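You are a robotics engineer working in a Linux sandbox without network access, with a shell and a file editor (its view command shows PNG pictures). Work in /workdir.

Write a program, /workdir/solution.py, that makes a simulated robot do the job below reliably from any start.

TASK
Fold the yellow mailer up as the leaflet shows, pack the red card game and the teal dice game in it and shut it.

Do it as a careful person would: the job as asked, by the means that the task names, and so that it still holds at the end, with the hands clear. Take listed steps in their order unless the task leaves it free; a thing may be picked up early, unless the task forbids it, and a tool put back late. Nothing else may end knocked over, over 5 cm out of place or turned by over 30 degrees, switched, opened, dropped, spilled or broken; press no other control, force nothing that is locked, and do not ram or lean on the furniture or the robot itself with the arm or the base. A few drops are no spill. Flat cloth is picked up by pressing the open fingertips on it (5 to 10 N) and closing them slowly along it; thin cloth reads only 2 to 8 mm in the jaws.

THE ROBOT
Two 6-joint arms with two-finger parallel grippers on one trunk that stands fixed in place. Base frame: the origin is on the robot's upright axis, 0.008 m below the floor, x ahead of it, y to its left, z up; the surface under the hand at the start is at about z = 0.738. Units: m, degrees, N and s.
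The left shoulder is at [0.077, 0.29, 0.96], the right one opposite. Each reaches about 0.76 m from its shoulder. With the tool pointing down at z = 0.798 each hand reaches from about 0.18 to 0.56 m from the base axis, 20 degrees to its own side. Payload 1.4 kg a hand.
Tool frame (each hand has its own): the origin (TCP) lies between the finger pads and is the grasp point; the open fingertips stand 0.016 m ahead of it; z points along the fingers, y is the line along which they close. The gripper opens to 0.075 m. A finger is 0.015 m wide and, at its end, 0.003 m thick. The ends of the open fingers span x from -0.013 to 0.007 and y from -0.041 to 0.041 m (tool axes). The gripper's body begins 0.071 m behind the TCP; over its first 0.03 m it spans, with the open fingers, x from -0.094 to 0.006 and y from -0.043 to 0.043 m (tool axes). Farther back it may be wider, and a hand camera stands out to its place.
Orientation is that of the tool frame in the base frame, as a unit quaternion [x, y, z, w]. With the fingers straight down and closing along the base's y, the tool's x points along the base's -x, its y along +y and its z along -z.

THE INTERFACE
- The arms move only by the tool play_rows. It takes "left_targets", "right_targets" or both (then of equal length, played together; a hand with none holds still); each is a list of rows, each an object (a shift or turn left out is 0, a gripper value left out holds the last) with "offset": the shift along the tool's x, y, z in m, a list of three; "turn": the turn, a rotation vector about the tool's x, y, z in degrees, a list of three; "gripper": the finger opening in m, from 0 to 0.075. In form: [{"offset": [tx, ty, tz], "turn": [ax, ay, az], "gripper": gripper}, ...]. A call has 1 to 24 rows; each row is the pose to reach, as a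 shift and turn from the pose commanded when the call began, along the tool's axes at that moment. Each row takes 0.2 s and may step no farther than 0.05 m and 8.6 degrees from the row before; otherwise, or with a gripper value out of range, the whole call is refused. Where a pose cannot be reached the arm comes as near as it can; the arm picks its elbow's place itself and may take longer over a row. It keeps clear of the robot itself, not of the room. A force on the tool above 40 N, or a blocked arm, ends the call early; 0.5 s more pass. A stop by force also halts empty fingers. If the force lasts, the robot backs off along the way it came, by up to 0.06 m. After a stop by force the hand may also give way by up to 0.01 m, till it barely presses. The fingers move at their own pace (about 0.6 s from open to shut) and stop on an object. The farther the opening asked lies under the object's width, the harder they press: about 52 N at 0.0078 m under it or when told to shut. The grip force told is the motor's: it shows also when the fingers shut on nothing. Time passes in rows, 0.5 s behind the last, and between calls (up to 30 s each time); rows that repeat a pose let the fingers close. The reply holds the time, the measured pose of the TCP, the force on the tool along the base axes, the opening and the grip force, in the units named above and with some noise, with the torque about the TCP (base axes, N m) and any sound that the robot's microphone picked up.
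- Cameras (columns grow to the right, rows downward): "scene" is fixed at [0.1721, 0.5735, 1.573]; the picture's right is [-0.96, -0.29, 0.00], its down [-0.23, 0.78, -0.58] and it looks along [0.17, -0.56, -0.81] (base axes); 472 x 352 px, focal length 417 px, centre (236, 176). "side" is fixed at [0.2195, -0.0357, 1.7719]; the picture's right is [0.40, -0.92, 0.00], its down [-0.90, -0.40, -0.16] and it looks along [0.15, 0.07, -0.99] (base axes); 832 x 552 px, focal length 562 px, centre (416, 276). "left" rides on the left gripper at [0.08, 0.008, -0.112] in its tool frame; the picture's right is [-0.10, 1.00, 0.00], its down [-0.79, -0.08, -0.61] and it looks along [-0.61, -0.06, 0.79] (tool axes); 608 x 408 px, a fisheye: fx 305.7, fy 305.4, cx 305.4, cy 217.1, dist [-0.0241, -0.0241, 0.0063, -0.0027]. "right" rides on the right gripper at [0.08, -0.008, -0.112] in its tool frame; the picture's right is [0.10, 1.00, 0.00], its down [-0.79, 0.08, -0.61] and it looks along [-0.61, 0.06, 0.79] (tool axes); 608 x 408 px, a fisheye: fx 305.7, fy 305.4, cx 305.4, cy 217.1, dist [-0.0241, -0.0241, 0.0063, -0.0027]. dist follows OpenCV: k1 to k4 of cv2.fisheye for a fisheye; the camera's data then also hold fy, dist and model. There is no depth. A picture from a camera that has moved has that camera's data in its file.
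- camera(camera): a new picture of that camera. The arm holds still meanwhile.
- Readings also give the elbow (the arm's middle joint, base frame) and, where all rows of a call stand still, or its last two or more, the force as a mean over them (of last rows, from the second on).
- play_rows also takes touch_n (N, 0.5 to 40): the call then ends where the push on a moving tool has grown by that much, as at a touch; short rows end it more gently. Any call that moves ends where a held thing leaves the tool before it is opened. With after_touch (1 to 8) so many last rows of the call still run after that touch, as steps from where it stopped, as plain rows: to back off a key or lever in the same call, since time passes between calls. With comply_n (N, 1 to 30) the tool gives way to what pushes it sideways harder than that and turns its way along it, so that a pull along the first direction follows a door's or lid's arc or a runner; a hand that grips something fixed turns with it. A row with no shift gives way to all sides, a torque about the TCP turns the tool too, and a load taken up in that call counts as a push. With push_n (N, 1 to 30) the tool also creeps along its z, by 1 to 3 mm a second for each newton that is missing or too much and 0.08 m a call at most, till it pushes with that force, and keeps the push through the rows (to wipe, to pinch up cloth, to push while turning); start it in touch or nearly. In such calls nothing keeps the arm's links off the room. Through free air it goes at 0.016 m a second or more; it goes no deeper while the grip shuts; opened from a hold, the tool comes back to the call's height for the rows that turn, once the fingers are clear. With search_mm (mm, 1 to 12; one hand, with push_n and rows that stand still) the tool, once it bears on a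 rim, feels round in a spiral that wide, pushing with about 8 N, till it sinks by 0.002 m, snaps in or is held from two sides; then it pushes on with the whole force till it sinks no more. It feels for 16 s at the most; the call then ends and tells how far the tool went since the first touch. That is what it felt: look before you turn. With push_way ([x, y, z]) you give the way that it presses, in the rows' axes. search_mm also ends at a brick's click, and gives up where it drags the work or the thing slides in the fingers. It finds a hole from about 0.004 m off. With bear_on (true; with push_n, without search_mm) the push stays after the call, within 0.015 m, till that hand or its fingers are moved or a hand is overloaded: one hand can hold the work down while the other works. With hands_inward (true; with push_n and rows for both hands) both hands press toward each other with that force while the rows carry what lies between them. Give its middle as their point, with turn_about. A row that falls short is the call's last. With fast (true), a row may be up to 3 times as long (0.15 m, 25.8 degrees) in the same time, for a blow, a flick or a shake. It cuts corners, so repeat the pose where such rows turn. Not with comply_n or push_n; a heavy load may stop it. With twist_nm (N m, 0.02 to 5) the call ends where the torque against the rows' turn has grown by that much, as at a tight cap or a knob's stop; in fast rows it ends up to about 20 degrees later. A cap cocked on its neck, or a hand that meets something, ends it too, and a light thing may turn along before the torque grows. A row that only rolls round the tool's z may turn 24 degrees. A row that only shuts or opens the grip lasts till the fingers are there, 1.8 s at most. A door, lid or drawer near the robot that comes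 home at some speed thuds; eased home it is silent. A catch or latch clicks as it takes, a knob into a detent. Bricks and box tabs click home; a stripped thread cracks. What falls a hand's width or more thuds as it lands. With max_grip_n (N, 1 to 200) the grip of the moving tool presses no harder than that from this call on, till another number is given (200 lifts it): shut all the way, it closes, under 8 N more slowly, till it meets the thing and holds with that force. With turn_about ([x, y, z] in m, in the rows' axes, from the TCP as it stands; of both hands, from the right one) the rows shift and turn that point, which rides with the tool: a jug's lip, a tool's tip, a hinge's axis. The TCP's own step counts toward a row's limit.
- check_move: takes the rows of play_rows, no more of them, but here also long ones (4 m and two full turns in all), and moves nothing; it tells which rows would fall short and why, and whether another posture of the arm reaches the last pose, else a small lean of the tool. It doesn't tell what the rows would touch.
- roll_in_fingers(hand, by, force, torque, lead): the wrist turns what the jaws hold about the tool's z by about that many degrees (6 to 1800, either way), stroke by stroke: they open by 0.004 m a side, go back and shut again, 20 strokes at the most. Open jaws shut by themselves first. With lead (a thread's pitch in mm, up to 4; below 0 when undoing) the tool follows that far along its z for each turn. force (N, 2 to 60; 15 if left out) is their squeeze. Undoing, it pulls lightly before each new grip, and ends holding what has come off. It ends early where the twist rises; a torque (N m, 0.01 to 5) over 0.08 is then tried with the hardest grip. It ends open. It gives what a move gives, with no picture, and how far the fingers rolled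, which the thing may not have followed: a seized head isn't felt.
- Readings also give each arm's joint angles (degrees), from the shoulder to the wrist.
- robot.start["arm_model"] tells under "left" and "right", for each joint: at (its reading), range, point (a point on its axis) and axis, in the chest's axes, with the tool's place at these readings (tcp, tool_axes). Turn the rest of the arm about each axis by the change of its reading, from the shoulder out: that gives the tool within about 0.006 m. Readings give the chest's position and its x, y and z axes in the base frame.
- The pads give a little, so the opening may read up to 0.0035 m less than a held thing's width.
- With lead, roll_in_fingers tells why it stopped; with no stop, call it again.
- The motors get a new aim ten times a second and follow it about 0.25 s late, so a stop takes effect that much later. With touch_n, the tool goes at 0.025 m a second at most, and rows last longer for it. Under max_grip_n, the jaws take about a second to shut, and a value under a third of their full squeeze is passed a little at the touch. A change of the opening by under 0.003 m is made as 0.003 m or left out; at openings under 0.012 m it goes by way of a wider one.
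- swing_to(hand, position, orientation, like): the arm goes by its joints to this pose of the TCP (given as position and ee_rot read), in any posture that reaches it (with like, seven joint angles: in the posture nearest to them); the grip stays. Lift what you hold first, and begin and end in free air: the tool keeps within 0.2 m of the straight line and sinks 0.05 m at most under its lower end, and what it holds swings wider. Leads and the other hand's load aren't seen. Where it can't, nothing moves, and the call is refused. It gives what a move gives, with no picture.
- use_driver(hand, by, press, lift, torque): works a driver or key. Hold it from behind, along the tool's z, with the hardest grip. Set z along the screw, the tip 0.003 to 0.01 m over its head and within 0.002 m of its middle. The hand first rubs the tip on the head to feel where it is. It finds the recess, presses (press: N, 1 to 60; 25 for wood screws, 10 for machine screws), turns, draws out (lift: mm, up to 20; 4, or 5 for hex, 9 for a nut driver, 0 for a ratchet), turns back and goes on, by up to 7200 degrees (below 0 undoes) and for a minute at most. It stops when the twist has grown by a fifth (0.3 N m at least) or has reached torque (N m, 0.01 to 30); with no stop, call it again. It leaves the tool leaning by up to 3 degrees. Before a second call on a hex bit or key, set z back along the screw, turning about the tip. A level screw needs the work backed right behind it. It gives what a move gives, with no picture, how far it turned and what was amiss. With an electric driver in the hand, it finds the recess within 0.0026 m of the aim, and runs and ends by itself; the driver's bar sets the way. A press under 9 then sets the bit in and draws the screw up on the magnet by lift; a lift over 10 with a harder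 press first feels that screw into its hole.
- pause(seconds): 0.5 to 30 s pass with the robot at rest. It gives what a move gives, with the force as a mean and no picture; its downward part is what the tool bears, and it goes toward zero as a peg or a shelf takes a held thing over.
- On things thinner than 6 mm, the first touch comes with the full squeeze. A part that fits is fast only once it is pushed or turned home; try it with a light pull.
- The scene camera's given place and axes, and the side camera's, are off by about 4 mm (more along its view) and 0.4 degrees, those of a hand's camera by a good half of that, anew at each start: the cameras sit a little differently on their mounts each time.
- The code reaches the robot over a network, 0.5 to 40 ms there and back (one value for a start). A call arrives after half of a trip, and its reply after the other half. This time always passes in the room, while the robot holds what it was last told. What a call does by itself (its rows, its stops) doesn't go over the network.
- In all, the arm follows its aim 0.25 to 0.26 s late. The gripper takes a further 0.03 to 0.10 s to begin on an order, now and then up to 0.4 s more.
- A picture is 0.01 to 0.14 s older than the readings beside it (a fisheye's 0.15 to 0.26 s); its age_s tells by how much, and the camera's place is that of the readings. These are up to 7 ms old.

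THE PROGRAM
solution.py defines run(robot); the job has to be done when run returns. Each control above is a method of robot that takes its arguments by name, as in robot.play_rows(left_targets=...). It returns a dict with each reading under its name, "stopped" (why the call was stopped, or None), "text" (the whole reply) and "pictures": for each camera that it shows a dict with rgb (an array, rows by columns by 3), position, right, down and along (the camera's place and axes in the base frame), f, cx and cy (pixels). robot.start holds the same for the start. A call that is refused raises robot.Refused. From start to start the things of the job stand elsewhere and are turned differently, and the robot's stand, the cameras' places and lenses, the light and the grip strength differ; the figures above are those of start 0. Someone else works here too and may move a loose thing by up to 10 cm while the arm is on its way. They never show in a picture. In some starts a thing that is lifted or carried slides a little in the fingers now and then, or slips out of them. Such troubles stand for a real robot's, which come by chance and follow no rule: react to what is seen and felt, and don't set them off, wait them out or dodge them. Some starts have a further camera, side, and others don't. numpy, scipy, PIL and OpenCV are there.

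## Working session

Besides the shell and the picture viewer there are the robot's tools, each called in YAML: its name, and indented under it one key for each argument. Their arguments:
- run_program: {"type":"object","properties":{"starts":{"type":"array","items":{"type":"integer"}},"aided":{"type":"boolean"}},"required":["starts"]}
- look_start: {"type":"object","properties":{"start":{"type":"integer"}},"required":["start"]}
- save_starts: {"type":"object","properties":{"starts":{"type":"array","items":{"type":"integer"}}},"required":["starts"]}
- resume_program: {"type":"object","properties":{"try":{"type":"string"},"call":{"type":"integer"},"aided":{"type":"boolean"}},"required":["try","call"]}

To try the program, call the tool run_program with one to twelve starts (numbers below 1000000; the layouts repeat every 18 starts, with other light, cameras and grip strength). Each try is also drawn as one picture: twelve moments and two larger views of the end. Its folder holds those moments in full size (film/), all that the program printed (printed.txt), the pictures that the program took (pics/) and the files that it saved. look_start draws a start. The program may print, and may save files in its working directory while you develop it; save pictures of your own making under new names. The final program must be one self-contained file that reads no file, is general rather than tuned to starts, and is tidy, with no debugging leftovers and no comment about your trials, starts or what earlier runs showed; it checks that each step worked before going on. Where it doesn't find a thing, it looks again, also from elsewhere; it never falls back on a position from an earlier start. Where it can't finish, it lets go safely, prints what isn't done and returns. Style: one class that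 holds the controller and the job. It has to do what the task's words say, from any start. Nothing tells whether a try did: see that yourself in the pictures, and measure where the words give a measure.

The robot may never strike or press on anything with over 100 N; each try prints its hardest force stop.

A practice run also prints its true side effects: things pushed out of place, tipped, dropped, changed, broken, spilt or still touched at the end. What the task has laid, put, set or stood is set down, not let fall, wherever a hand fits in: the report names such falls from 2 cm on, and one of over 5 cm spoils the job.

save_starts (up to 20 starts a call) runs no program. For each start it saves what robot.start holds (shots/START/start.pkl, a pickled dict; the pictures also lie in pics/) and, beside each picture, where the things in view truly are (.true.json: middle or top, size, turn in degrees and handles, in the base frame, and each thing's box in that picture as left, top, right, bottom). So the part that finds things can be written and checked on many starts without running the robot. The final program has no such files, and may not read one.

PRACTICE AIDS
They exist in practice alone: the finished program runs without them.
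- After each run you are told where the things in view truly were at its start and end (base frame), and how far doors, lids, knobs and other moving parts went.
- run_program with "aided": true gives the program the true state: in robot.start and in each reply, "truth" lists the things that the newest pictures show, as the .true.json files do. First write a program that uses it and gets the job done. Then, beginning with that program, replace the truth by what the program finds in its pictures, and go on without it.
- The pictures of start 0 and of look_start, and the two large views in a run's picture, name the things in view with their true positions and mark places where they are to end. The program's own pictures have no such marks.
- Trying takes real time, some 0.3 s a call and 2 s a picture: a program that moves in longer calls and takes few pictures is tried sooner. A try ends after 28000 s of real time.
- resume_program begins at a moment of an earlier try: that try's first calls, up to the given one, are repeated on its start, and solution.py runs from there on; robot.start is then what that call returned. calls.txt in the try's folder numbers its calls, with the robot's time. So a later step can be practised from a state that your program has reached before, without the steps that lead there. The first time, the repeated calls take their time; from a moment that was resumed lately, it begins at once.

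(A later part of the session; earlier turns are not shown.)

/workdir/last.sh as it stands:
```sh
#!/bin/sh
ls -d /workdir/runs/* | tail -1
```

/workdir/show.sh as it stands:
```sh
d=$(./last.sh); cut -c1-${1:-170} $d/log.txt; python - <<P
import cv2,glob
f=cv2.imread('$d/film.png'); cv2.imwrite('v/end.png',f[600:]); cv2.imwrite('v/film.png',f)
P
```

resume_program:
  try: "012_start3"
  call: 36
  aided: true

```text
start 3: the program ran to its end; ended at 73 s after 22 calls; force stops 0; side effects: mailer is still touched; picture: runs/025_start3/film.png
truly, at the start (base frame, m): yellow mailer middle [0.369, -0.066, 0.733], turned -104.0 degrees; red card game middle [0.392, 0.307, 0.743], turned 127.0 degrees; yellow mailer inside top [0.372, -0.067, 0.735], turned -104.0 degrees; teal dice game middle [0.482, -0.372, 0.744], turned -94.0 degrees; yellow mailer left front ear middle [0.307, 0.071, 0.733], turned to -0.0 degrees (shut 90.0, open 0.0); yellow mailer right outer wall middle [0.339, -0.186, 0.733], turned to 0.0 degrees (shut 90.0, open 0.0); yellow mailer right wall top middle [0.332, -0.218, 0.733], turned to 0.0 degrees (shut 90.0, open 0.0); yellow mailer left outer wall middle [0.398, 0.053, 0.733], turned to 0.0 degrees (shut 90.0, open 0.0); yellow mailer right back ear middle [0.43, -0.203, 0.733], turned to 0.0 degrees (shut 90.0, open 0.0); yellow mailer left wall top middle [0.405, 0.085, 0.733], turned to 0.0 degrees (shut 90.0, open 0.0); yellow mailer right inner wall middle [0.324, -0.249, 0.733], turned to 0.0 degrees (shut 90.0, open 0.0); yellow mailer left inner wall middle [0.413, 0.117, 0.733], turned to 0.0 degrees (shut 90.0, open 0.0); yellow mailer right front ear middle [0.251, -0.159, 0.733], turned to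 -0.0 degrees (shut 90.0, open 0.0); yellow mailer front wall middle [0.278, -0.044, 0.733], turned to 0.0 degrees (shut 90.0, open 0.0); yellow mailer back wall middle [0.46, -0.088, 0.733], turned to -0.0 degrees (shut 90.0, open 0.0); yellow mailer left back ear middle [0.486, 0.027, 0.733], turned to 0.0 degrees (shut 90.0, open 0.0)
truly, at the end (base frame, m): yellow mailer middle [0.38, -0.054, 0.733], turned -104.0 degrees; red card game middle [0.392, 0.307, 0.743], turned 127.0 degrees; yellow mailer inside top [0.384, -0.055, 0.735], turned -104.0 degrees; teal dice game middle [0.482, -0.372, 0.744], turned -94.0 degrees; yellow mailer front wall middle [0.29, -0.031, 0.733], turned to 0.0 degrees (shut 90.0, open 0.0); yellow mailer right outer wall middle [0.349, -0.173, 0.733], turned to -0.0 degrees (shut 90.0, open 0.0); yellow mailer right back ear middle [0.44, -0.192, 0.733], turned to 0.0 degrees (shut 90.0, open 0.0); yellow mailer left outer wall middle [0.411, 0.065, 0.733], turned to 0.1 degrees (shut 90.0, open 0.0); yellow mailer right wall top middle [0.341, -0.205, 0.733], turned to 0.0 degrees (shut 90.0, open 0.0); yellow mailer left front ear middle [0.32, 0.084, 0.733], turned to 0.0 degrees (shut 90.0, open 0.0); yellow mailer back wall middle [0.471, -0.078, 0.733], turned to -0.0 degrees (shut 90.0, open 0.0); yellow mailer left wall top middle [0.419, 0.097, 0.733], turned to -0.0 degrees (shut 90.0, open 0.0); yellow mailer right inner wall middle [0.333, -0.236, 0.733], turned to -0.0 degrees (shut 90.0, open 0.0); yellow mailer left back ear middle [0.499, 0.038, 0.733], turned to 0.0 degrees (shut 90.0, open 0.0); yellow mailer right front ear middle [0.261, -0.146, 0.733], turned to 0.0 degrees (shut 90.0, open 0.0); yellow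 mailer left inner wall middle [0.427, 0.128, 0.733], turned to -0.0 degrees (shut 90.0, open 0.0)
truly, parts that move: yellow mailer left front ear turns from 90 (shut) to 0 (open) degrees: -0 at the start, -0 to -0 on the way, 0 at the end; yellow mailer right outer wall turns from 90 (shut) to 0 (open) degrees: 0 at the start, 0 to 0 on the way, -0 at the end; yellow mailer right wall top turns from 90 (shut) to 0 (open) degrees: 0 at the start, 0 to 0 on the way, 0 at the end; yellow mailer left outer wall turns from 90 (shut) to 0 (open) degrees: 0 at the start, 0 to 0.1 on the way, 0.1 at the end; yellow mailer right back ear turns from 90 (shut) to 0 (open) degrees: 0 at the start, 0 to 0.2 on the way, 0 at the end; yellow mailer left wall top turns from 90 (shut) to 0 (open) degrees: 0 at the start, 0 to 0 on the way, -0 at the end; yellow mailer right inner wall turns from 90 (shut) to 0 (open) degrees: 0 at the start, 0 to 0 on the way, -0 at the end; yellow mailer left inner wall turns from 90 (shut) to 0 (open) degrees: 0 at the start, 0 to 0 on the way, -0 at the end
```

```bash
cd /workdir && ./show.sh
```

```text
 37 r[128 103 15] e[0 1 1] F[-0.2 0.1 0.1] g0 l[-17 19 20] e[-2 -1 0] F[0.8 -0.3 -0.6] g0 M[381 -54 733] -13
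 38 r[127 103 3] e[-1 1 1] F[0.1 -0.1 -1.3] g0 l[-20 21 6] e[-5 1 -2] F[2.7 -1.4 -16.8] g0 
 39 r[119 98 4] e[-4 1 2] F[-5.2 -0.3 -0.4] g0 
 40 r[116 102 6] e[-7 5 -5] F[-5.6 -0.6 0.9] g0 M[380 -54 733] -14
 41 r[90 103 6] e[-31 6 -11] F[-2.4 -0.3 -0.8] g0 
 42 r[71 105 6] e[-45 8 -24] F[-1.5 0.7 0.7] g0 
 43 r[54 113 7] e[-53 16 -35] F[-0.8 0.4 0.8] g0 
 44 r[36 117 10] e[-59 20 -41] F[-0.5 0.6 1.4] g0 
 45 r[19 121 14] e[-59 24 -43] F[0.5 0.2 0. ] g0 
== MARK lifted call 45 t 52.3 M[380 -54 733] -14
 46 r[115 126 79] e[-1 -1 -1] F[-0.1 0.4 0.5] g0 
== MARK pried call 46 t 56.3 M[380 -54 733] -14
 47 r[128 134 8] e[-2 -1 -1] F[-0.3 0.5 0.2] g0 
 48 r[130 111 7] e[-2 1 -2] F[-0.1 0. 0.1] g0 
 49 r[130 91 7] e[-2 1 -3] F[-0.1 0. 0. ] g0 
 50 r[129 73 12] e[-2 1 -3] F[-0.1 -0.1 -0.2] g0 
== MARK under call 50 t 64.5 M[380 -54 733] -14
 51 r[121 72 32] e[-2 0 -3] F[0.3 -0.2 0. ] g0 
 52 r[110 71 46] e[-2 -1 -1] F[-0.1 -0. -0.2] g0 
 53 r[95 72 55] e[-2 0 -2] F[0. -0.3 -0.2] g0 
 54 r[80 72 61] e[-2 0 -2] F[0.4 -0.4 -0. ] g0 
 55 r[64 72 63] e[-2 0 -1] F[0.8 -0.4 -0. ] g0 
 56 r[48 72 61] e[-2 0 -1] F[0.4 0.1 0.2] g0 
 57 r[39 72 57] e[-1 0 -1] F[0.6 -0.7 -0.2] g0 
 58 r[39 72 57] e[-1 0 -1] F[0.6 -0.6 -0.2] g0 
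== MARK up call 58 t 73.2 M[380 -54 733] -14
END t 73.2 calls 58 M[380 -54 733] -14
```

```bash
cd /workdir && ls && cat src/p1_head.py
```

```text
base0.py
build.py
cal1.pkl
cal1.py
cal2.pkl
cal2.py
cal3.py
cal4.py
core.py
d1.py
d2.py
dry.py
e1.py
e2.py
e3.py
e4.py
e5.py
e6.py
k1.py
k2.py
kin0.py
lag.py
last.sh
lib_dev.py
mont.py
offl.py
pics
runs
shots
show.sh
solution.py
src
start0
t.py
t1.py
t2.pkl
t2.py
t3.py
t4.py
v
"""Fold a roll-end mailer from its flat blank, pack two games into it and shut it.

Lengths are in mm and angles in degrees. The mailer's frame sits on the table under the middle of
its floor: u runs toward the lid, v to the left, w up. A waypoint of a hand is written for the left
hand and mirrored for the right one, so that positive v always means the hand's own side.
"""
import cv2
import numpy as np
from scipy.ndimage import map_coordinates
from scipy.optimize import least_squares
from scipy.spatial.transform import Rotation

X, Y, Z = np.eye(3)
LEFT, RIGHT = 1, -1
HAND = {LEFT: 'left', RIGHT: 'right'}
DOWN = np.diag([-1.0, 1.0, -1.0])
FINGERTIP = 16.0
OPEN = 75.0
JOINT_RANGE = np.array([[-148, -88, 2, -88, 2, -118], [173, 118, 175, 88, 178, 118]], float)
JOINT_LAG = np.array([0.25, 0.82, 0.47, 0.44, 0.53, 0.43])
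JOINT_STIFFNESS = np.array([72, 72, 72, 10, 12, 12.0])  # N m per radian
TABLE_GUESS = 730.0

# Errors of an arm: six joint offsets, shift of its base, sag of shoulder and wrist, seat of its camera.
ARM_ERROR = np.r_[np.zeros(9), 1.2, 8.5, np.zeros(6)]
ARM_SPREAD = np.r_[1.5, 1.5, 1.5, 3, 3, 3, 12, 6, 6, 1.0, 3.0, 3, 3, 3, 0.3, 0.3, 0.3]

CARD = 3.0
HALF_DEPTH, HALF_WIDTH, HEIGHT = 64.0, 93.5, 60.5
EAR_HINGE, EAR_TIP, SIDE_TIP, WING_HINGE, LID_LENGTH = 90.0, 148.5, 215.0, 82.0, 125.5


def both_sides(half):
    return half + [(u, -v) for u, v in reversed(half)]


def blank_panels():
    """Each panel of the flat blank: its parent, a point of its crease, the way it extends, its outline."""
    panels = {
        'floor': (None, (0, 0), (1, 0), both_sides([(-64, 93.5), (64, 93.5)])),
        'front': ('floor', (-64, 0), (-1, 0), both_sides([(-64, 90), (-123, 90), (-123, 10), (-114, 4)])),
        'back': ('floor', (64, 0), (1, 0), both_sides([(64, 90), (123.5, 90)])),
        'lid': ('back', (123.5, 0), (1, 0), both_sides([(123.5, 82), (249, 82)])),
        'tuck': ('lid', (249, 0), (1, 0), both_sides([(249, 78), (281, 78), (295, 72), (301, 58)])),
    }
    ear = [(67, 90), (67, 144), (71, 148.5), (106, 148.5), (119, 123), (121, 90)]
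    tab = [(62, 159), (59.5, 215), (46, 215), (45, 218), (23, 218), (22, 215)]
    wing = [(126, 82), (128, 92), (133, 101), (142, 110), (156, 120), (178, 131.5), (225, 131.5), (241.5, 82)]
    for side in HAND:
        for name, parent, crease, outline in (
                ('outer', 'floor', 93.5, [(-66, 93.5), (66, 93.5), (66, 152.5), (-66, 152.5)]),
                ('top', ('outer', side), 152.5, [(-62, 152.5), (62, 152.5), (62, 159), (-62, 159)]),
                ('inner', ('top', side), 159, tab + [(-u, v) for u, v in reversed(tab)]),
                ('front ear', 'front', 90, [(-u, v) for u, v in ear]),
                ('back ear', 'back', 90, ear),
                ('wing', 'lid', 82, wing)):
            panels[name, side] = (parent, (0, side * crease), (0, side), [(u, side * v) for u, v in outline])
    return panels


PANELS = blank_panels()
NAMES = list(PANELS)
# The mailer's state is x, y, table height, yaw and then the fold angle of each panel; FOLD indexes these.
FOLD = {name: 3 + i for i, name in enumerate(NAMES) if i}


def blank_chart():
    """Which panel lies at each half millimetre of the flat blank (-1 for none)."""
    chart = np.full((1280, 1280), -1, np.int32)
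    for i, (_, _, _, outline) in enumerate(PANELS.values()):
        cv2.fillPoly(chart, [np.round(np.array(outline)[:, ::-1] * 2 + 640).astype(np.int32)], i)
    return chart


def blank_rims(spacing=5.0):
    """Samples along the rims of all panels: panel number, place and outward direction in the flat blank."""
    samples = []
    for i, (_, _, _, outline) in enumerate(PANELS.values()):
        corners = np.c_[outline, np.full(len(outline), CARD / 2)]
        following = np.roll(corners, -1, 0)
        winding = np.sign(np.cross(corners, following)[:, 2].sum())
        for a, b in zip(corners, following):
            count = int(np.linalg.norm(b - a) / spacing)
            outward = winding * np.cross(unit(b - a), Z)
            samples += [(i, a + (b - a) * (k + 0.5) / count, outward) for k in range(count)]
    return [np.array(column) for column in zip(*samples)]


def hangs_on(name, crease):
    return name == crease or (name is not None and hangs_on(PANELS[name][0], crease))


def unit(vector):
    return vector / (np.linalg.norm(vector, axis=-1, keepdims=True) + 1e-12)


def turn(axis, angle=1.0):
    return cv2.Rodrigues(np.radians(angle) * np.asarray(axis, float))[0]


def pose(axes=np.eye(3), origin=(0, 0, 0)):
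    matrix = np.eye(4)
    matrix[:3, :3], matrix[:3, 3] = axes, origin
    return matrix


def carry(matrix, points):
    return np.asarray(points, float) @ matrix[:3, :3].T + matrix[:3, 3]


def nudged(matrix, change):
    """The pose shifted by change[:3] and turned about its own origin by change[3:], along the base axes."""
    return pose(turn(change[3:]) @ matrix[:3, :3], matrix[:3, 3] + change[:3])


def difference(a, b):
    return np.r_[a[:3, 3] - b[:3, 3], Rotation.from_matrix(a[:3, :3] @ b[:3, :3].T).as_rotvec(degrees=True)]


def polar(radius, angle):
    return radius * np.cos(np.radians(angle)), radius * np.sin(np.radians(angle))


CHART = blank_chart()
RIM_PANEL, RIM_PLACE, RIM_OUTWARD = blank_rims()
MOVED_BY = np.array([[hangs_on(name, crease) for crease in NAMES] for name in NAMES])


def mailer_frame(state):
    return pose(turn(Z, state[3]), state[:3])


def panel_poses(state):
    """The pose that takes each panel from the flat blank to the base frame, and its crease's point and axis."""
    poses, pivots, axes = [mailer_frame(state)], [state[:3]], [Z]
    for name in NAMES[1:]:
        parent, point, way, _ = PANELS[name]
        above, pivot, axis = poses[NAMES.index(parent)], np.r_[point, CARD / 2], np.r_[way[1], -way[0], 0]
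        bend = turn(axis, state[FOLD[name]])
        poses.append(above @ pose(bend, pivot - bend @ pivot))
        pivots.append(carry(above, pivot))
        axes.append(above[:3, :3] @ axis)
    return np.array(poses), np.array(pivots), np.array(axes)


def first_hit(poses, eye, rays):
    """For each ray from the eye, the nearest panel that it meets (-1 for none) and how far away."""
    start = np.einsum('pji,pj->pi', poses[:, :3, :3], eye - poses[:, :3, 3])[:, None]
    way = rays @ poses[:, :3, :3]
    reach = (CARD / 2 - start[..., 2]) / (way[..., 2] + 1e-12)
    cell = np.clip((start[..., :2] + reach[..., None] * way[..., :2]) * 2 + 640.5, 0, 1279).astype(int)
    met = (CHART[cell[..., 0], cell[..., 1]] == np.arange(len(poses))[:, None]) & (reach > 0)
    reach = np.where(met, reach, 1e6)
    return np.where(met.any(0), reach.argmin(0), -1), reach.min(0)


def arm_chain(side, joints):
    """The tool's pose at these joint angles, and the places of shoulder, elbow and both wrist joints."""
    axes = turn(Z, -side * joints[0])
    places = [np.array([60.0, 300.0 * side, 960.0]) + axes @ [20, 0, 0]]
    for angle, link in ((joints[1], [0, 0, 264]), (joints[2] - 90, [245, 0, 60]), (joints[3], [74, 0, 0])):
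        axes = axes @ turn(Y, angle)
        places.append(places[-1] + axes @ link)
    axes = axes @ turn(Z, side * (joints[4] - 90)) @ turn(X, -side * joints[5]) @ turn(Y, 90)
    return pose(axes, places[-1] + axes @ [44, 0, 166.4]), places


def arm_joints(side, tool):
    """The joint angles that put the tool at this pose, whatever their ranges."""
    axes = tool[:3, :3]
    wrist = carry(tool, [-44, 0, -166.4]) - [60, 300 * side, 960]
    heading = np.degrees(np.arctan2(wrist[1], wrist[0]))
    plane = turn(Z, heading)
    along = plane.T @ axes[:, 2]
    yaw, pitch = np.degrees([np.arcsin(np.clip(along[1], -1, 1)), np.arctan2(-along[2], along[0])])
    hand = plane @ turn(Y, pitch)
    rest = (hand @ turn(Z, yaw)).T @ axes @ turn(Y, -90)
    out, _, up = plane.T @ (wrist - hand @ [74, 0, 0]) - [20, 0, 0]
    upper, fore, span = 264.0, np.hypot(245, 60), np.hypot(out, up)
    lift = np.arccos(np.clip((upper ** 2 + span ** 2 - fore ** 2) / (2 * upper * span), -1, 1))
    bend = np.arccos(np.clip((upper ** 2 + fore ** 2 - span ** 2) / (2 * upper * fore), -1, 1))
    shoulder = 90 - np.degrees(np.arctan2(up, out) + lift)
    elbow = 180 - np.degrees(bend - np.arctan2(60, 245))
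    roll = np.degrees(np.arctan2(rest[2, 1], rest[1, 1]))
    return np.array([-side * heading, shoulder, elbow, pitch - shoulder - elbow + 90, 90 + side * yaw, -side * roll])


def joint_errors(joints, error):
    """How far each joint truly stands beyond its reading: an offset, and sag under the hand's weight."""
    upper, fore, hand = np.radians(np.cumsum(joints[1:4]) - [0, 90, 90])
    overhang = (0.074 + 0.03 * np.sin(np.radians(joints[4]))) * np.cos(hand)
    stretch = 0.264 * np.sin(upper) + 0.25 * np.cos(fore) + overhang
    return error[:6] + [0, error[9] * (stretch - 0.35), 0, error[10] * (overhang - 0.05), 0, 0]


def true_tool(side, joints, error):
    return pose(origin=error[6:9]) @ arm_chain(side, joints + joint_errors(joints, error))[0]


def joints_for(side, tool, error):
    """The readings at which the tool truly has this pose."""
    true = arm_joints(side, pose(origin=-error[6:9]) @ tool)
    return true - joint_errors(true - error[:6], error)


def levers(side, joints):
    """How far the fingertips move (m) for a radian of each joint."""
    tips = [carry(arm_chain(side, joints + step)[0], [0, 0, FINGERTIP]) for step in np.eye(7, 6) * 0.01]
    return np.degrees(np.array(tips[:6]) - tips[6]) / 10


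def hand_parts(side, gap):
    """The corners of the convex parts of a hand in its tool frame: fingers, rail, motor and camera."""
    def block(xs, ys, zs):
        return np.array([(x, y, z) for x in xs for y in ys for z in zs], float)

    levels = ((16, -5, 3), (-6, -27, 6.5), (-45, -92, 20), (-58, -92, 22))
    parts = [np.vstack([block((6, back), (jaw * gap / 2, jaw * (gap / 2 + thick)), [z]) for z, back, thick in pair])
             for jaw in (1, -1) for pair in zip(levels, levels[1:])]
    return parts + [block((-94, 6), (-43, 43), (-58, -80)), block((-72, -16), (-28, 28), (-80, -195)),
                    block((64, 98), (side * 7 - 17, side * 7 + 17), (-104, -136))]


def project(view, points):
    """The pixels (column, row) at which a camera sees these points of the base frame."""
    lens = view['lens']
    x, y, z = np.moveaxis((points - view['pose'][:3, 3]) @ view['pose'][:3, :3], -1, 0)
    if lens.get('model') == 'fisheye':
        radius = np.hypot(x, y) + 1e-9
        angle = np.minimum(np.arctan2(radius, z), 1.5)
        scale = angle * np.polyval(np.r_[np.asarray(lens['dist'])[::-1], 1], angle ** 2) / radius
    else:
        scale = 1 / np.maximum(z, 1.0)
    return np.stack([lens['cx'] + lens['f'] * scale * x, lens['cy'] + lens.get('fy', lens['f']) * scale * y], -1)


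def sample(image, pixels, outside=0.0):
    return map_coordinates(image, [pixels[..., 1], pixels[..., 0]], order=1, cval=outside)


def ramp(value, low, high):
    return np.clip((value - low) / (high - low), 0, 1)


def at(u, v, w, tilt=0.0, pitch=0.0, yaw=0.0, gap=0.0, finger=0.0, force=(0, 0, 0)):
    """A waypoint: where a fingertip is in the mailer's frame, how the hand is held and what it pushes with (N).

    tilt leans the hand out to its own side, pitch leans it back toward the robot, and yaw swings its
    camera from the robot's side outward. finger picks the pad that is meant: +1 the outer one (the far
    one at yaw 90), -1 the other one, 0 the middle between them.
    """
    return np.array([u, v, w, tilt, pitch, yaw, gap, finger, *force], float)


def pushing(u=0.0, v=0.0, w=0.0):
    return at(0, 0, 0, force=(u, v, w))


def tool_at(side, frame, point):
    u, v, w, tilt, pitch, yaw, gap, finger = point[:8]
    axes = turn(X, -side * tilt) @ turn(Y, -pitch) @ turn(Z, -side * yaw) @ DOWN
    return frame @ pose(axes, [u, side * v, w] - axes @ [0, side * finger * gap / 2, FINGERTIP])


def standing(point):
    """The waypoint raised so that its height is that of the fingertips' lowest corner."""
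    corners = carry(tool_at(LEFT, np.eye(4), point), np.vstack(hand_parts(LEFT, point[6])[:6]))
    return point + at(0, 0, point[2] - corners[:, 2].min())


def waypoint_of(side, frame, tool, gap, finger=0.0, force=(0, 0, 0)):
    local = np.linalg.inv(frame) @ tool
    u, v, w = carry(local, [0, side * finger * gap / 2, FINGERTIP])
    tilt, pitch, yaw = Rotation.from_matrix(local[:3, :3] @ DOWN).as_euler('XYZ', degrees=True)
    return at(u, side * v, w, -side * tilt, -pitch, -side * yaw, gap, finger, force)


def viewpoint(eye, subject):
    """The waypoint that puts a hand's camera at eye, with the subject just above the open fingers."""
    u, v, w = np.subtract(subject, eye)
    axes = turn(Z, np.degrees(np.arctan2(v, u))) @ turn(Y, 22 - np.degrees(np.arctan2(np.hypot(u, v), -w))) @ DOWN
    return waypoint_of(LEFT, np.eye(4), pose(axes, eye - axes @ [80, 7, -112]), OPEN)
```

```bash
cd /workdir && cat src/p2_ctl.py && cat src/p4_job.py && cat src/dev.py && cat build.py show.sh
```

```text
class MailerJob:
    """Controller, perception and the steps of the job."""

    def __init__(self, robot):
        self.robot = robot
        self.reading = robot.start
        self.error = {side: ARM_ERROR.copy() for side in HAND}
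        self.lag = {side: np.array([-JOINT_LAG, JOINT_LAG]) for side in HAND}
        self.heading = {side: np.zeros(6) for side in HAND}
        self.command = {side: self.read_tool(side) for side in HAND}
        self.aim = {side: self.read_joints(side) for side in HAND}
        self.gap = {side: OPEN for side in HAND}
        self.force = {side: np.zeros(3) for side in HAND}
        self.strain = {side: np.zeros(6) for side in HAND}
        self.state = np.r_[0, 0, TABLE_GUESS, np.zeros(len(NAMES))]

    # ---- Readings and motion

    @property
    def frame(self):
        return mailer_frame(self.state)

    def read_tool(self, side):
        axes = Rotation.from_quat(self.reading[HAND[side] + '_ee_rot']).as_matrix()
        return pose(axes, 1000 * np.asarray(self.reading[HAND[side] + '_position']))

    def read_joints(self, side):
        return arm_joints(side, self.read_tool(side))

    def read_gap(self, side):
        return 1000 * self.reading[HAND[side] + '_width']

    def tool(self, side):
        return true_tool(side, self.read_joints(side), self.error[side])

    def where(self, side, finger=0.0):
        """The waypoint at which a hand truly is."""
        return waypoint_of(side, self.frame, self.tool(side), self.read_gap(side), finger)

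    def target(self, side, finger=0.0):
        """The waypoint to which a hand was last sent."""
        tool = true_tool(side, self.aim[side], self.error[side])
        return waypoint_of(side, self.frame, tool, self.gap[side], finger, self.force[side])

    def felt(self, side):
        """The force with which a hand pushes, along its waypoint's axes, from how far its joints give way."""
        share = (self.heading[side] + 1) / 2
        give = arm_joints(side, self.command[side]) - self.read_joints(side)
        give -= (1 - share) * self.lag[side][0] + share * self.lag[side][1]
        yielding = np.degrees(levers(side, self.read_joints(side)) / JOINT_STIFFNESS[:, None])
        force = np.linalg.lstsq(yielding / JOINT_LAG[:, None], give / JOINT_LAG, rcond=None)[0]
        return force @ self.frame[:3, :3] * [1, side, 1]

    def swing(self, side, point):
        """Go to a waypoint in free air by an absolute command, after which the commanded pose is known."""
        self.aim[side] = joints_for(side, tool_at(side, self.frame, point), self.error[side])
        tool = self.command[side] = arm_chain(side, self.aim[side])[0]
        self.heading[side] = np.zeros(6)
        self.reading = self.robot.swing_to(hand=HAND[side], position=(tool[:3, 3] / 1000).tolist(),
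                                           orientation=Rotation.from_matrix(tool[:3, :3]).as_quat().tolist())

    def go(self, paths, step=25.0, **options):
        """Lead the hands through their waypoints together, by at most step mm a row."""
        count = max(map(len, paths.values()))
        paths = {side: np.array([self.target(side, path[0][7]), *path, *[path[-1]] * (count - len(path))])
                 for side, path in paths.items()}
        rows = {side: [] for side in paths}
        for leg in np.diff(list(paths.values()), axis=1).swapaxes(0, 1):
            length = np.linalg.norm(leg[:, :3], axis=1) + np.abs(leg[:, 6]) / 2 + 2 * np.linalg.norm(leg[:, 8:], axis=1)
            count = int(max(length.max() / step, np.linalg.norm(leg[:, 3:6], axis=1).max() / 6)) + 1
            for change, (side, path) in zip(leg, paths.items()):
                start = rows[side][-1] if rows[side] else path[0]
                rows[side] += [start + change * (k + 1) / count for k in range(count)]
        return self.play({side: [self.lead(side, row) for row in rows[side]] for side in rows}, **options)

    def lead(self, side, point):
        """The command for a waypoint: each soft joint is sent on by what the push and its friction hold it back."""
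        joints = joints_for(side, tool_at(side, self.frame, point), self.error[side])
        joints = np.clip(joints, JOINT_RANGE[0] + [2, 2, 18, 2, 3, 2], JOINT_RANGE[1] - 2)
        force = self.frame[:3, :3] @ (point[8:] * [1, side, 1])
        strain = np.degrees(levers(side, joints) @ force / JOINT_STIFFNESS)
        change = joints + strain - self.aim[side] - self.strain[side]
        self.heading[side] = np.clip(self.heading[side] + change / 0.12, -1, 1)
        self.aim[side], self.strain[side], self.gap[side], self.force[side] = joints, strain, point[6], point[8:]
        share = (self.heading[side] + 1) / 2
        joints = joints + strain + (1 - share) * self.lag[side][0] + share * self.lag[side][1]
        return arm_chain(side, np.clip(joints, JOINT_RANGE[0] + 1, JOINT_RANGE[1] - 1))[0], point[6]

    def play(self, plan, **options):
        """Send lists of (pose, gap) to the arms; False if the robot ended the move early."""
        rows = {side: [(self.command[side], None)] for side in plan}
        for entries in zip(*plan.values()):
            steps = [difference(tool, rows[side][-1][0]) for side, (tool, _) in zip(plan, entries)]
            count = int(max(max(np.linalg.norm(s[:3]) / 48, np.linalg.norm(s[3:]) / 8.4) for s in steps)) + 1
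            for side, step, (_, gap) in zip(plan, steps, entries):
                start = rows[side][-1][0]
                rows[side] += [(nudged(start, step * (k + 1) / count), gap) for k in range(count)]
        for first in range(1, max(map(len, rows.values())), 24):
            targets = {}
            for side in plan:
                back = np.linalg.inv(self.command[side])
                steps = [(difference(back @ tool, np.eye(4)), gap) for tool, gap in rows[side][first:first + 24]]
                targets[HAND[side] + '_targets'] = [
                    {'offset': (s[:3] / 1000).tolist(), 'turn': s[3:].tolist(),
                     'gripper': float(np.clip(gap, 0, OPEN)) / 1000} for s, gap in steps]
                self.command[side] = rows[side][first + len(steps) - 1][0]
            self.reading = self.robot.play_rows(**targets, **options)
            if self.reading['stopped'] or 'out of reach' in self.reading['text']:
                for side in plan:
                    self.command[side], self.aim[side] = self.read_tool(side), self.read_joints(side)
                    self.heading[side], self.strain[side], self.force[side] = np.zeros(6), np.zeros(6), np.zeros(3)
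                return False
        return True

    def learn_lag(self, side, trust):
        """After a move through free air, note by how much each joint has stayed behind its command."""
        behind = np.clip(arm_joints(side, self.command[side]) - self.read_joints(side), -2.5, 2.5)
        for way, lag in zip((-1, 1), self.lag[side]):
            lag += trust * (behind - lag) * (way * self.heading[side] > 0.9)

    def settle(self, *sides, within=1.2):
        """In free air, creep up on the last waypoint until the fingertips are there."""
        for _ in range(3):
            plan = {}
            for side in sides:
                if np.linalg.norm((self.where(side) - self.target(side))[:3]) > within:
                    self.learn_lag(side, 0.8)
                    missing = self.aim[side] - self.read_joints(side)
                    self.heading[side] = np.where(np.abs(missing) > 0.08, np.sign(missing), self.heading[side])
                    plan[side] = [self.lead(side, self.target(side))]
            if not plan:
                break
            self.play(plan)

    def shove(self, paths, limit=8.0, step=8.0):
        """Follow waypoints against resistance: the push along the way grows, up to limit, as the finger lags."""
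        push, way = dict.fromkeys(paths, 0.0), dict.fromkeys(paths, X)
        for points in zip(*paths.values()):
            points = dict(zip(paths, points))
            for side, point in points.items():
                travel = (point - self.target(side, point[7]))[:3]
                way[side] = unit(travel) if np.linalg.norm(travel) > 1.5 else way[side]
            if not self.go({side: [points[side] + pushing(*push[side] * way[side])] for side in paths}, step):
                return False
            for side, point in points.items():
                arms = levers(side, self.aim[side]) @ self.frame[:3, :3] @ (way[side] * [1, side, 1])
                behind = (point - self.where(side, point[7]))[:3] @ way[side]
                push[side] = np.clip(push[side] + behind / (1000 * np.sum(arms ** 2 / JOINT_STIFFNESS)), 0, limit)
        return True

    # ---- The job

    def find_blank(self):
        """Look down on the table from one place after another until the flat blank is found."""
        for side in HAND:
            self.swing(side, at(390, 150, 240, tilt=15, pitch=15, gap=OPEN))
        for ahead, across in ((390, 0), (450, 0), (390, 110), (390, -110)):
            self.state[:4] = 0, 0, TABLE_GUESS, 0
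            self.go({side: [at(ahead, 140 + side * across, 230, tilt=15, pitch=15, gap=OPEN)] for side in HAND})
            views = {side: self.shoot(side) for side in HAND}
            self.state = self.search_table(views.values(), self.state)
            sightings = [(side, self.sight_blank(view)) for side, view in views.items()]
            if all(one for _, one in sightings):
                self.fit_arms(sightings)
                return sightings
        raise RuntimeError('the flat mailer was not found')

    def calibrate(self):
        """View the flat blank from several sides to learn where each hand truly is."""
        for _ in range(3):
            sightings, views = self.find_blank(), {side: [] for side in HAND}
            centre = [np.clip(self.state[0], 310, 390), np.clip(self.state[1], -70, 70), self.state[2]]
            for point in (at(130, 130, 110, 5, 20, 0, OPEN), at(60, 110, 100, 45, 25, -25, OPEN),
                          at(20, 140, 90, 10, 5, 65, OPEN), at(90, 110, 110, 60, 5, 75, OPEN),
                          at(10, 120, 70, 35, 15, 30, OPEN), at(110, 140, 80, 30, 0, -20, OPEN)):
                self.go({side: [waypoint_of(side, self.frame, tool_at(side, pose(origin=centre), point), OPEN)]
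                         for side in HAND})
                for side in HAND:
                    self.learn_lag(side, 0.3)
                    views[side].append(self.shoot(side))
                    sightings.append((side, self.sight_blank(views[side][-1])))
            sightings = [(side, one) for side, one in sightings if one]
            misfit = self.fit_arms(sightings, [(side, tip) for side in HAND for tip in self.sight_fingers(views[side])])
            if len(sightings) >= 12 and misfit.max() < 4:
                return
        raise RuntimeError('the hands could not be calibrated on the blank')


import re, pickle, base64, builtins, time, traceback, zlib
np.set_printoptions(suppress=True, precision=1, linewidth=200)
AB={'right outer wall':('outer',-1),'right wall top':('top',-1),'right inner wall':('inner',-1),'left outer wall':('outer',1),'left wall top':('top',1),'left inner wall':('inner',1),'front wall':'front','back wall':'back','left front ear':('front ear',1),'right front ear':('front ear',-1),'left back ear':('back ear',1),'right back ear':('back ear',-1),'lid':'lid','left lid wing':('wing',1),'right lid wing':('wing',-1),'tuck flap':'tuck'}
def short(n): return n if isinstance(n,str) else ('L' if n[1]>0 else 'R')+''.join(w[0] for w in n[0].split())
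def log(*a):
    with open('log.txt','a') as f: builtins.print(re.sub(r'(?<=\S) +',' ',re.sub(r'\[ +','[',' '.join(map(str,a)))),file=f)
def true_angles(r): return {AB[t['name'][14:]]:t['now'] for t in r.get('truth',[]) if 'now' in t and t['name'][14:] in AB}
def true_thing(r,n): return next((t for t in r.get('truth',[]) if t['name']==n),None)
class Counted:
    def __init__(s,robot,n=0): s.r=robot; s.n=n; s.start=robot.start; s.Refused=robot.Refused; s.last=robot.start
    def __getattr__(s,k):
        def f(**kw):
            s.n+=1; o=s.last=getattr(s.r,k)(**kw)
            if o.get('stopped'): log('  STOP',s.n,o['stopped'])
            for key in o:
                if not any(w in key for w in('position','ee_rot','force','moment','width','joint','elbow','chest','time','text','stopped','pictures','truth','taken','stops so')): log('  KEY',s.n,key,str(o[key])[:150])
            return o
        return f
class Dev(MailerJob):
    VERB=False; prev={}
    def __init__(s,robot,saved=None):
        MailerJob.__init__(s,Counted(robot)); s.shots=[]; s.marks={}; s.tag=''
        if saved:
            d=pickle.loads(zlib.decompress(base64.b64decode(saved))); s.robot.n=d.pop('n'); s.__dict__.update(d)
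    def mark(s,name):
        d={k:v for k,v in s.__dict__.items() if k not in('robot','reading','shots','marks','views')}; d['n']=s.robot.n
        s.marks[name]=(s.robot.n,base64.b64encode(zlib.compress(pickle.dumps(d)))); pickle.dump(s.marks,open('marks.pkl','wb')); s.tag=name
        log('== MARK',name,'call',s.robot.n,'t',s.reading['time'],s.truth())
    def truth(s,changes=False):
        r=s.robot.last; m=true_thing(r,'yellow mailer'); A=true_angles(r); d={short(k):f'={A[k]+.001:.0f}' for k in NAMES if k in A}
        if m: d['M']=f"{np.round(np.array(m['centre'])*1000).astype(int)} {m['yaw']+90:.0f}"+(f" tilt{m['tilt']}" if m['tilt'] else '')
        o=' '.join(k+v for k,v in d.items() if v!=(Dev.prev.get(k,'=0') if changes else '=0')); Dev.prev.update(d); return o
    def note(s,tag,*sides,finger=0):
        log(tag,*[f"{HAND[h][0]}{s.where(h,finger)[:3]} e{(s.where(h,finger)-s.target(h,finger))[:3]} g{s.read_gap(h):.1f}" for h in sides],s.truth())
    def shoot(s,side):
        v=MailerJob.shoot(s,side)
        s.shots.append(dict(side=side,tag=s.tag,n=s.robot.n,lens=v['lens'],reading={k:x for k,x in s.reading.items() if k not in('pictures','text')},truth=s.robot.last.get('truth'),state=s.state.copy(),error={k:x.copy() for k,x in s.error.items()}))
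        return v
    def fit_arms(s,x,f=()):
        t=time.process_time(); m=MailerJob.fit_arms(s,x,f); log('fit',m,s.state[:4],len(f))
        if len(x)>2: log('  L',s.error[1],'\n  R',s.error[-1])
        return m
    def tlook(s,subject=(10,0,30),eye=(-120,240,270)):
        s.go({h:[viewpoint(eye,subject)] for h in HAND},step=40); V=[]
        for h in HAND:
            s.learn_lag(h,.2); V.append(s.shoot(h))
            for k,a in true_angles(s.robot.last).items(): s.state[FOLD[k]]=a
        sp=np.zeros(20); sp[[0,1,3]]=20,20,8
        st,res=s.align(V,s.state,sp,np.r_[1.5,1.5,1.5,.3,.3,.3],(30,20,12,8,5,3,3)); log('look',st[:4],'d',(st-s.state)[[0,1,3]],'%.2f %d'%s.agreement(res),s.truth()); s.state=st
    def go(s,paths,step=25.,**kw):
        o=MailerJob.go(s,paths,step,**kw)
        if s.VERB:
            log(f' {s.robot.n}',*[f"{HAND[h][0]}{np.round(s.where(h,p[-1][7])[:3]).astype(int)} e{np.round((s.where(h,p[-1][7])-p[-1])[:3]).astype(int)} F{s.felt(h)} g{s.read_gap(h):.0f}" for h,p in paths.items()],s.truth(True))
        return o
    def steps(s,side,path,tag='',**kw):
        for p in path:
            s.go({side:[p]},**kw); s.note(f'  {tag}',side,finger=p[7])
def run(robot):
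    j=Dev(robot,SAVED)
    try: experiment(j)
    except Exception: log(traceback.format_exc())
    log('END t',j.reading['time'],'calls',j.robot.n,j.truth())
    pickle.dump(j.shots,open('shots.pkl','wb'))
def both(*p): return {h:list(p) for h in HAND}
def tframe(j):
    m=true_thing(j.robot.last,'yellow mailer'); j.state[:2]=np.array(m['centre'][:2])*1000; j.state[3]=m['yaw']+90
"""build.py exp.py [try mark]  -> solution.py (dev);  build.py final"""
import sys,glob,pickle
core=''.join(open(f).read() for f in sorted(glob.glob('/workdir/src/p*.py')))
open('/workdir/core.py','w').write(core+open('/workdir/src/dev.py').read())
if len(sys.argv)>1 and sys.argv[1]=='final':
    open('/workdir/solution.py','w').write(core.rstrip()+'\n\n\ndef run(robot):\n    MailerJob(robot).run()\n')
elif len(sys.argv)>1:
    saved=None
    if len(sys.argv)>2:
        n,saved=pickle.load(open(f'/workdir/runs/{sys.argv[2]}/marks.pkl','rb'))[sys.argv[3]]; print('resume',sys.argv[2],'call',n)
    open('/workdir/solution.py','w').write(core+open('/workdir/src/dev.py').read()+f'SAVED={saved!r}\n'+open(sys.argv[1]).read())
d=$(./last.sh); cut -c1-${1:-170} $d/log.txt; python - <<P
import cv2,glob
f=cv2.imread('$d/film.png'); cv2.imwrite('v/end.png',f[600:]); cv2.imwrite('v/film.png',f)
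P
```

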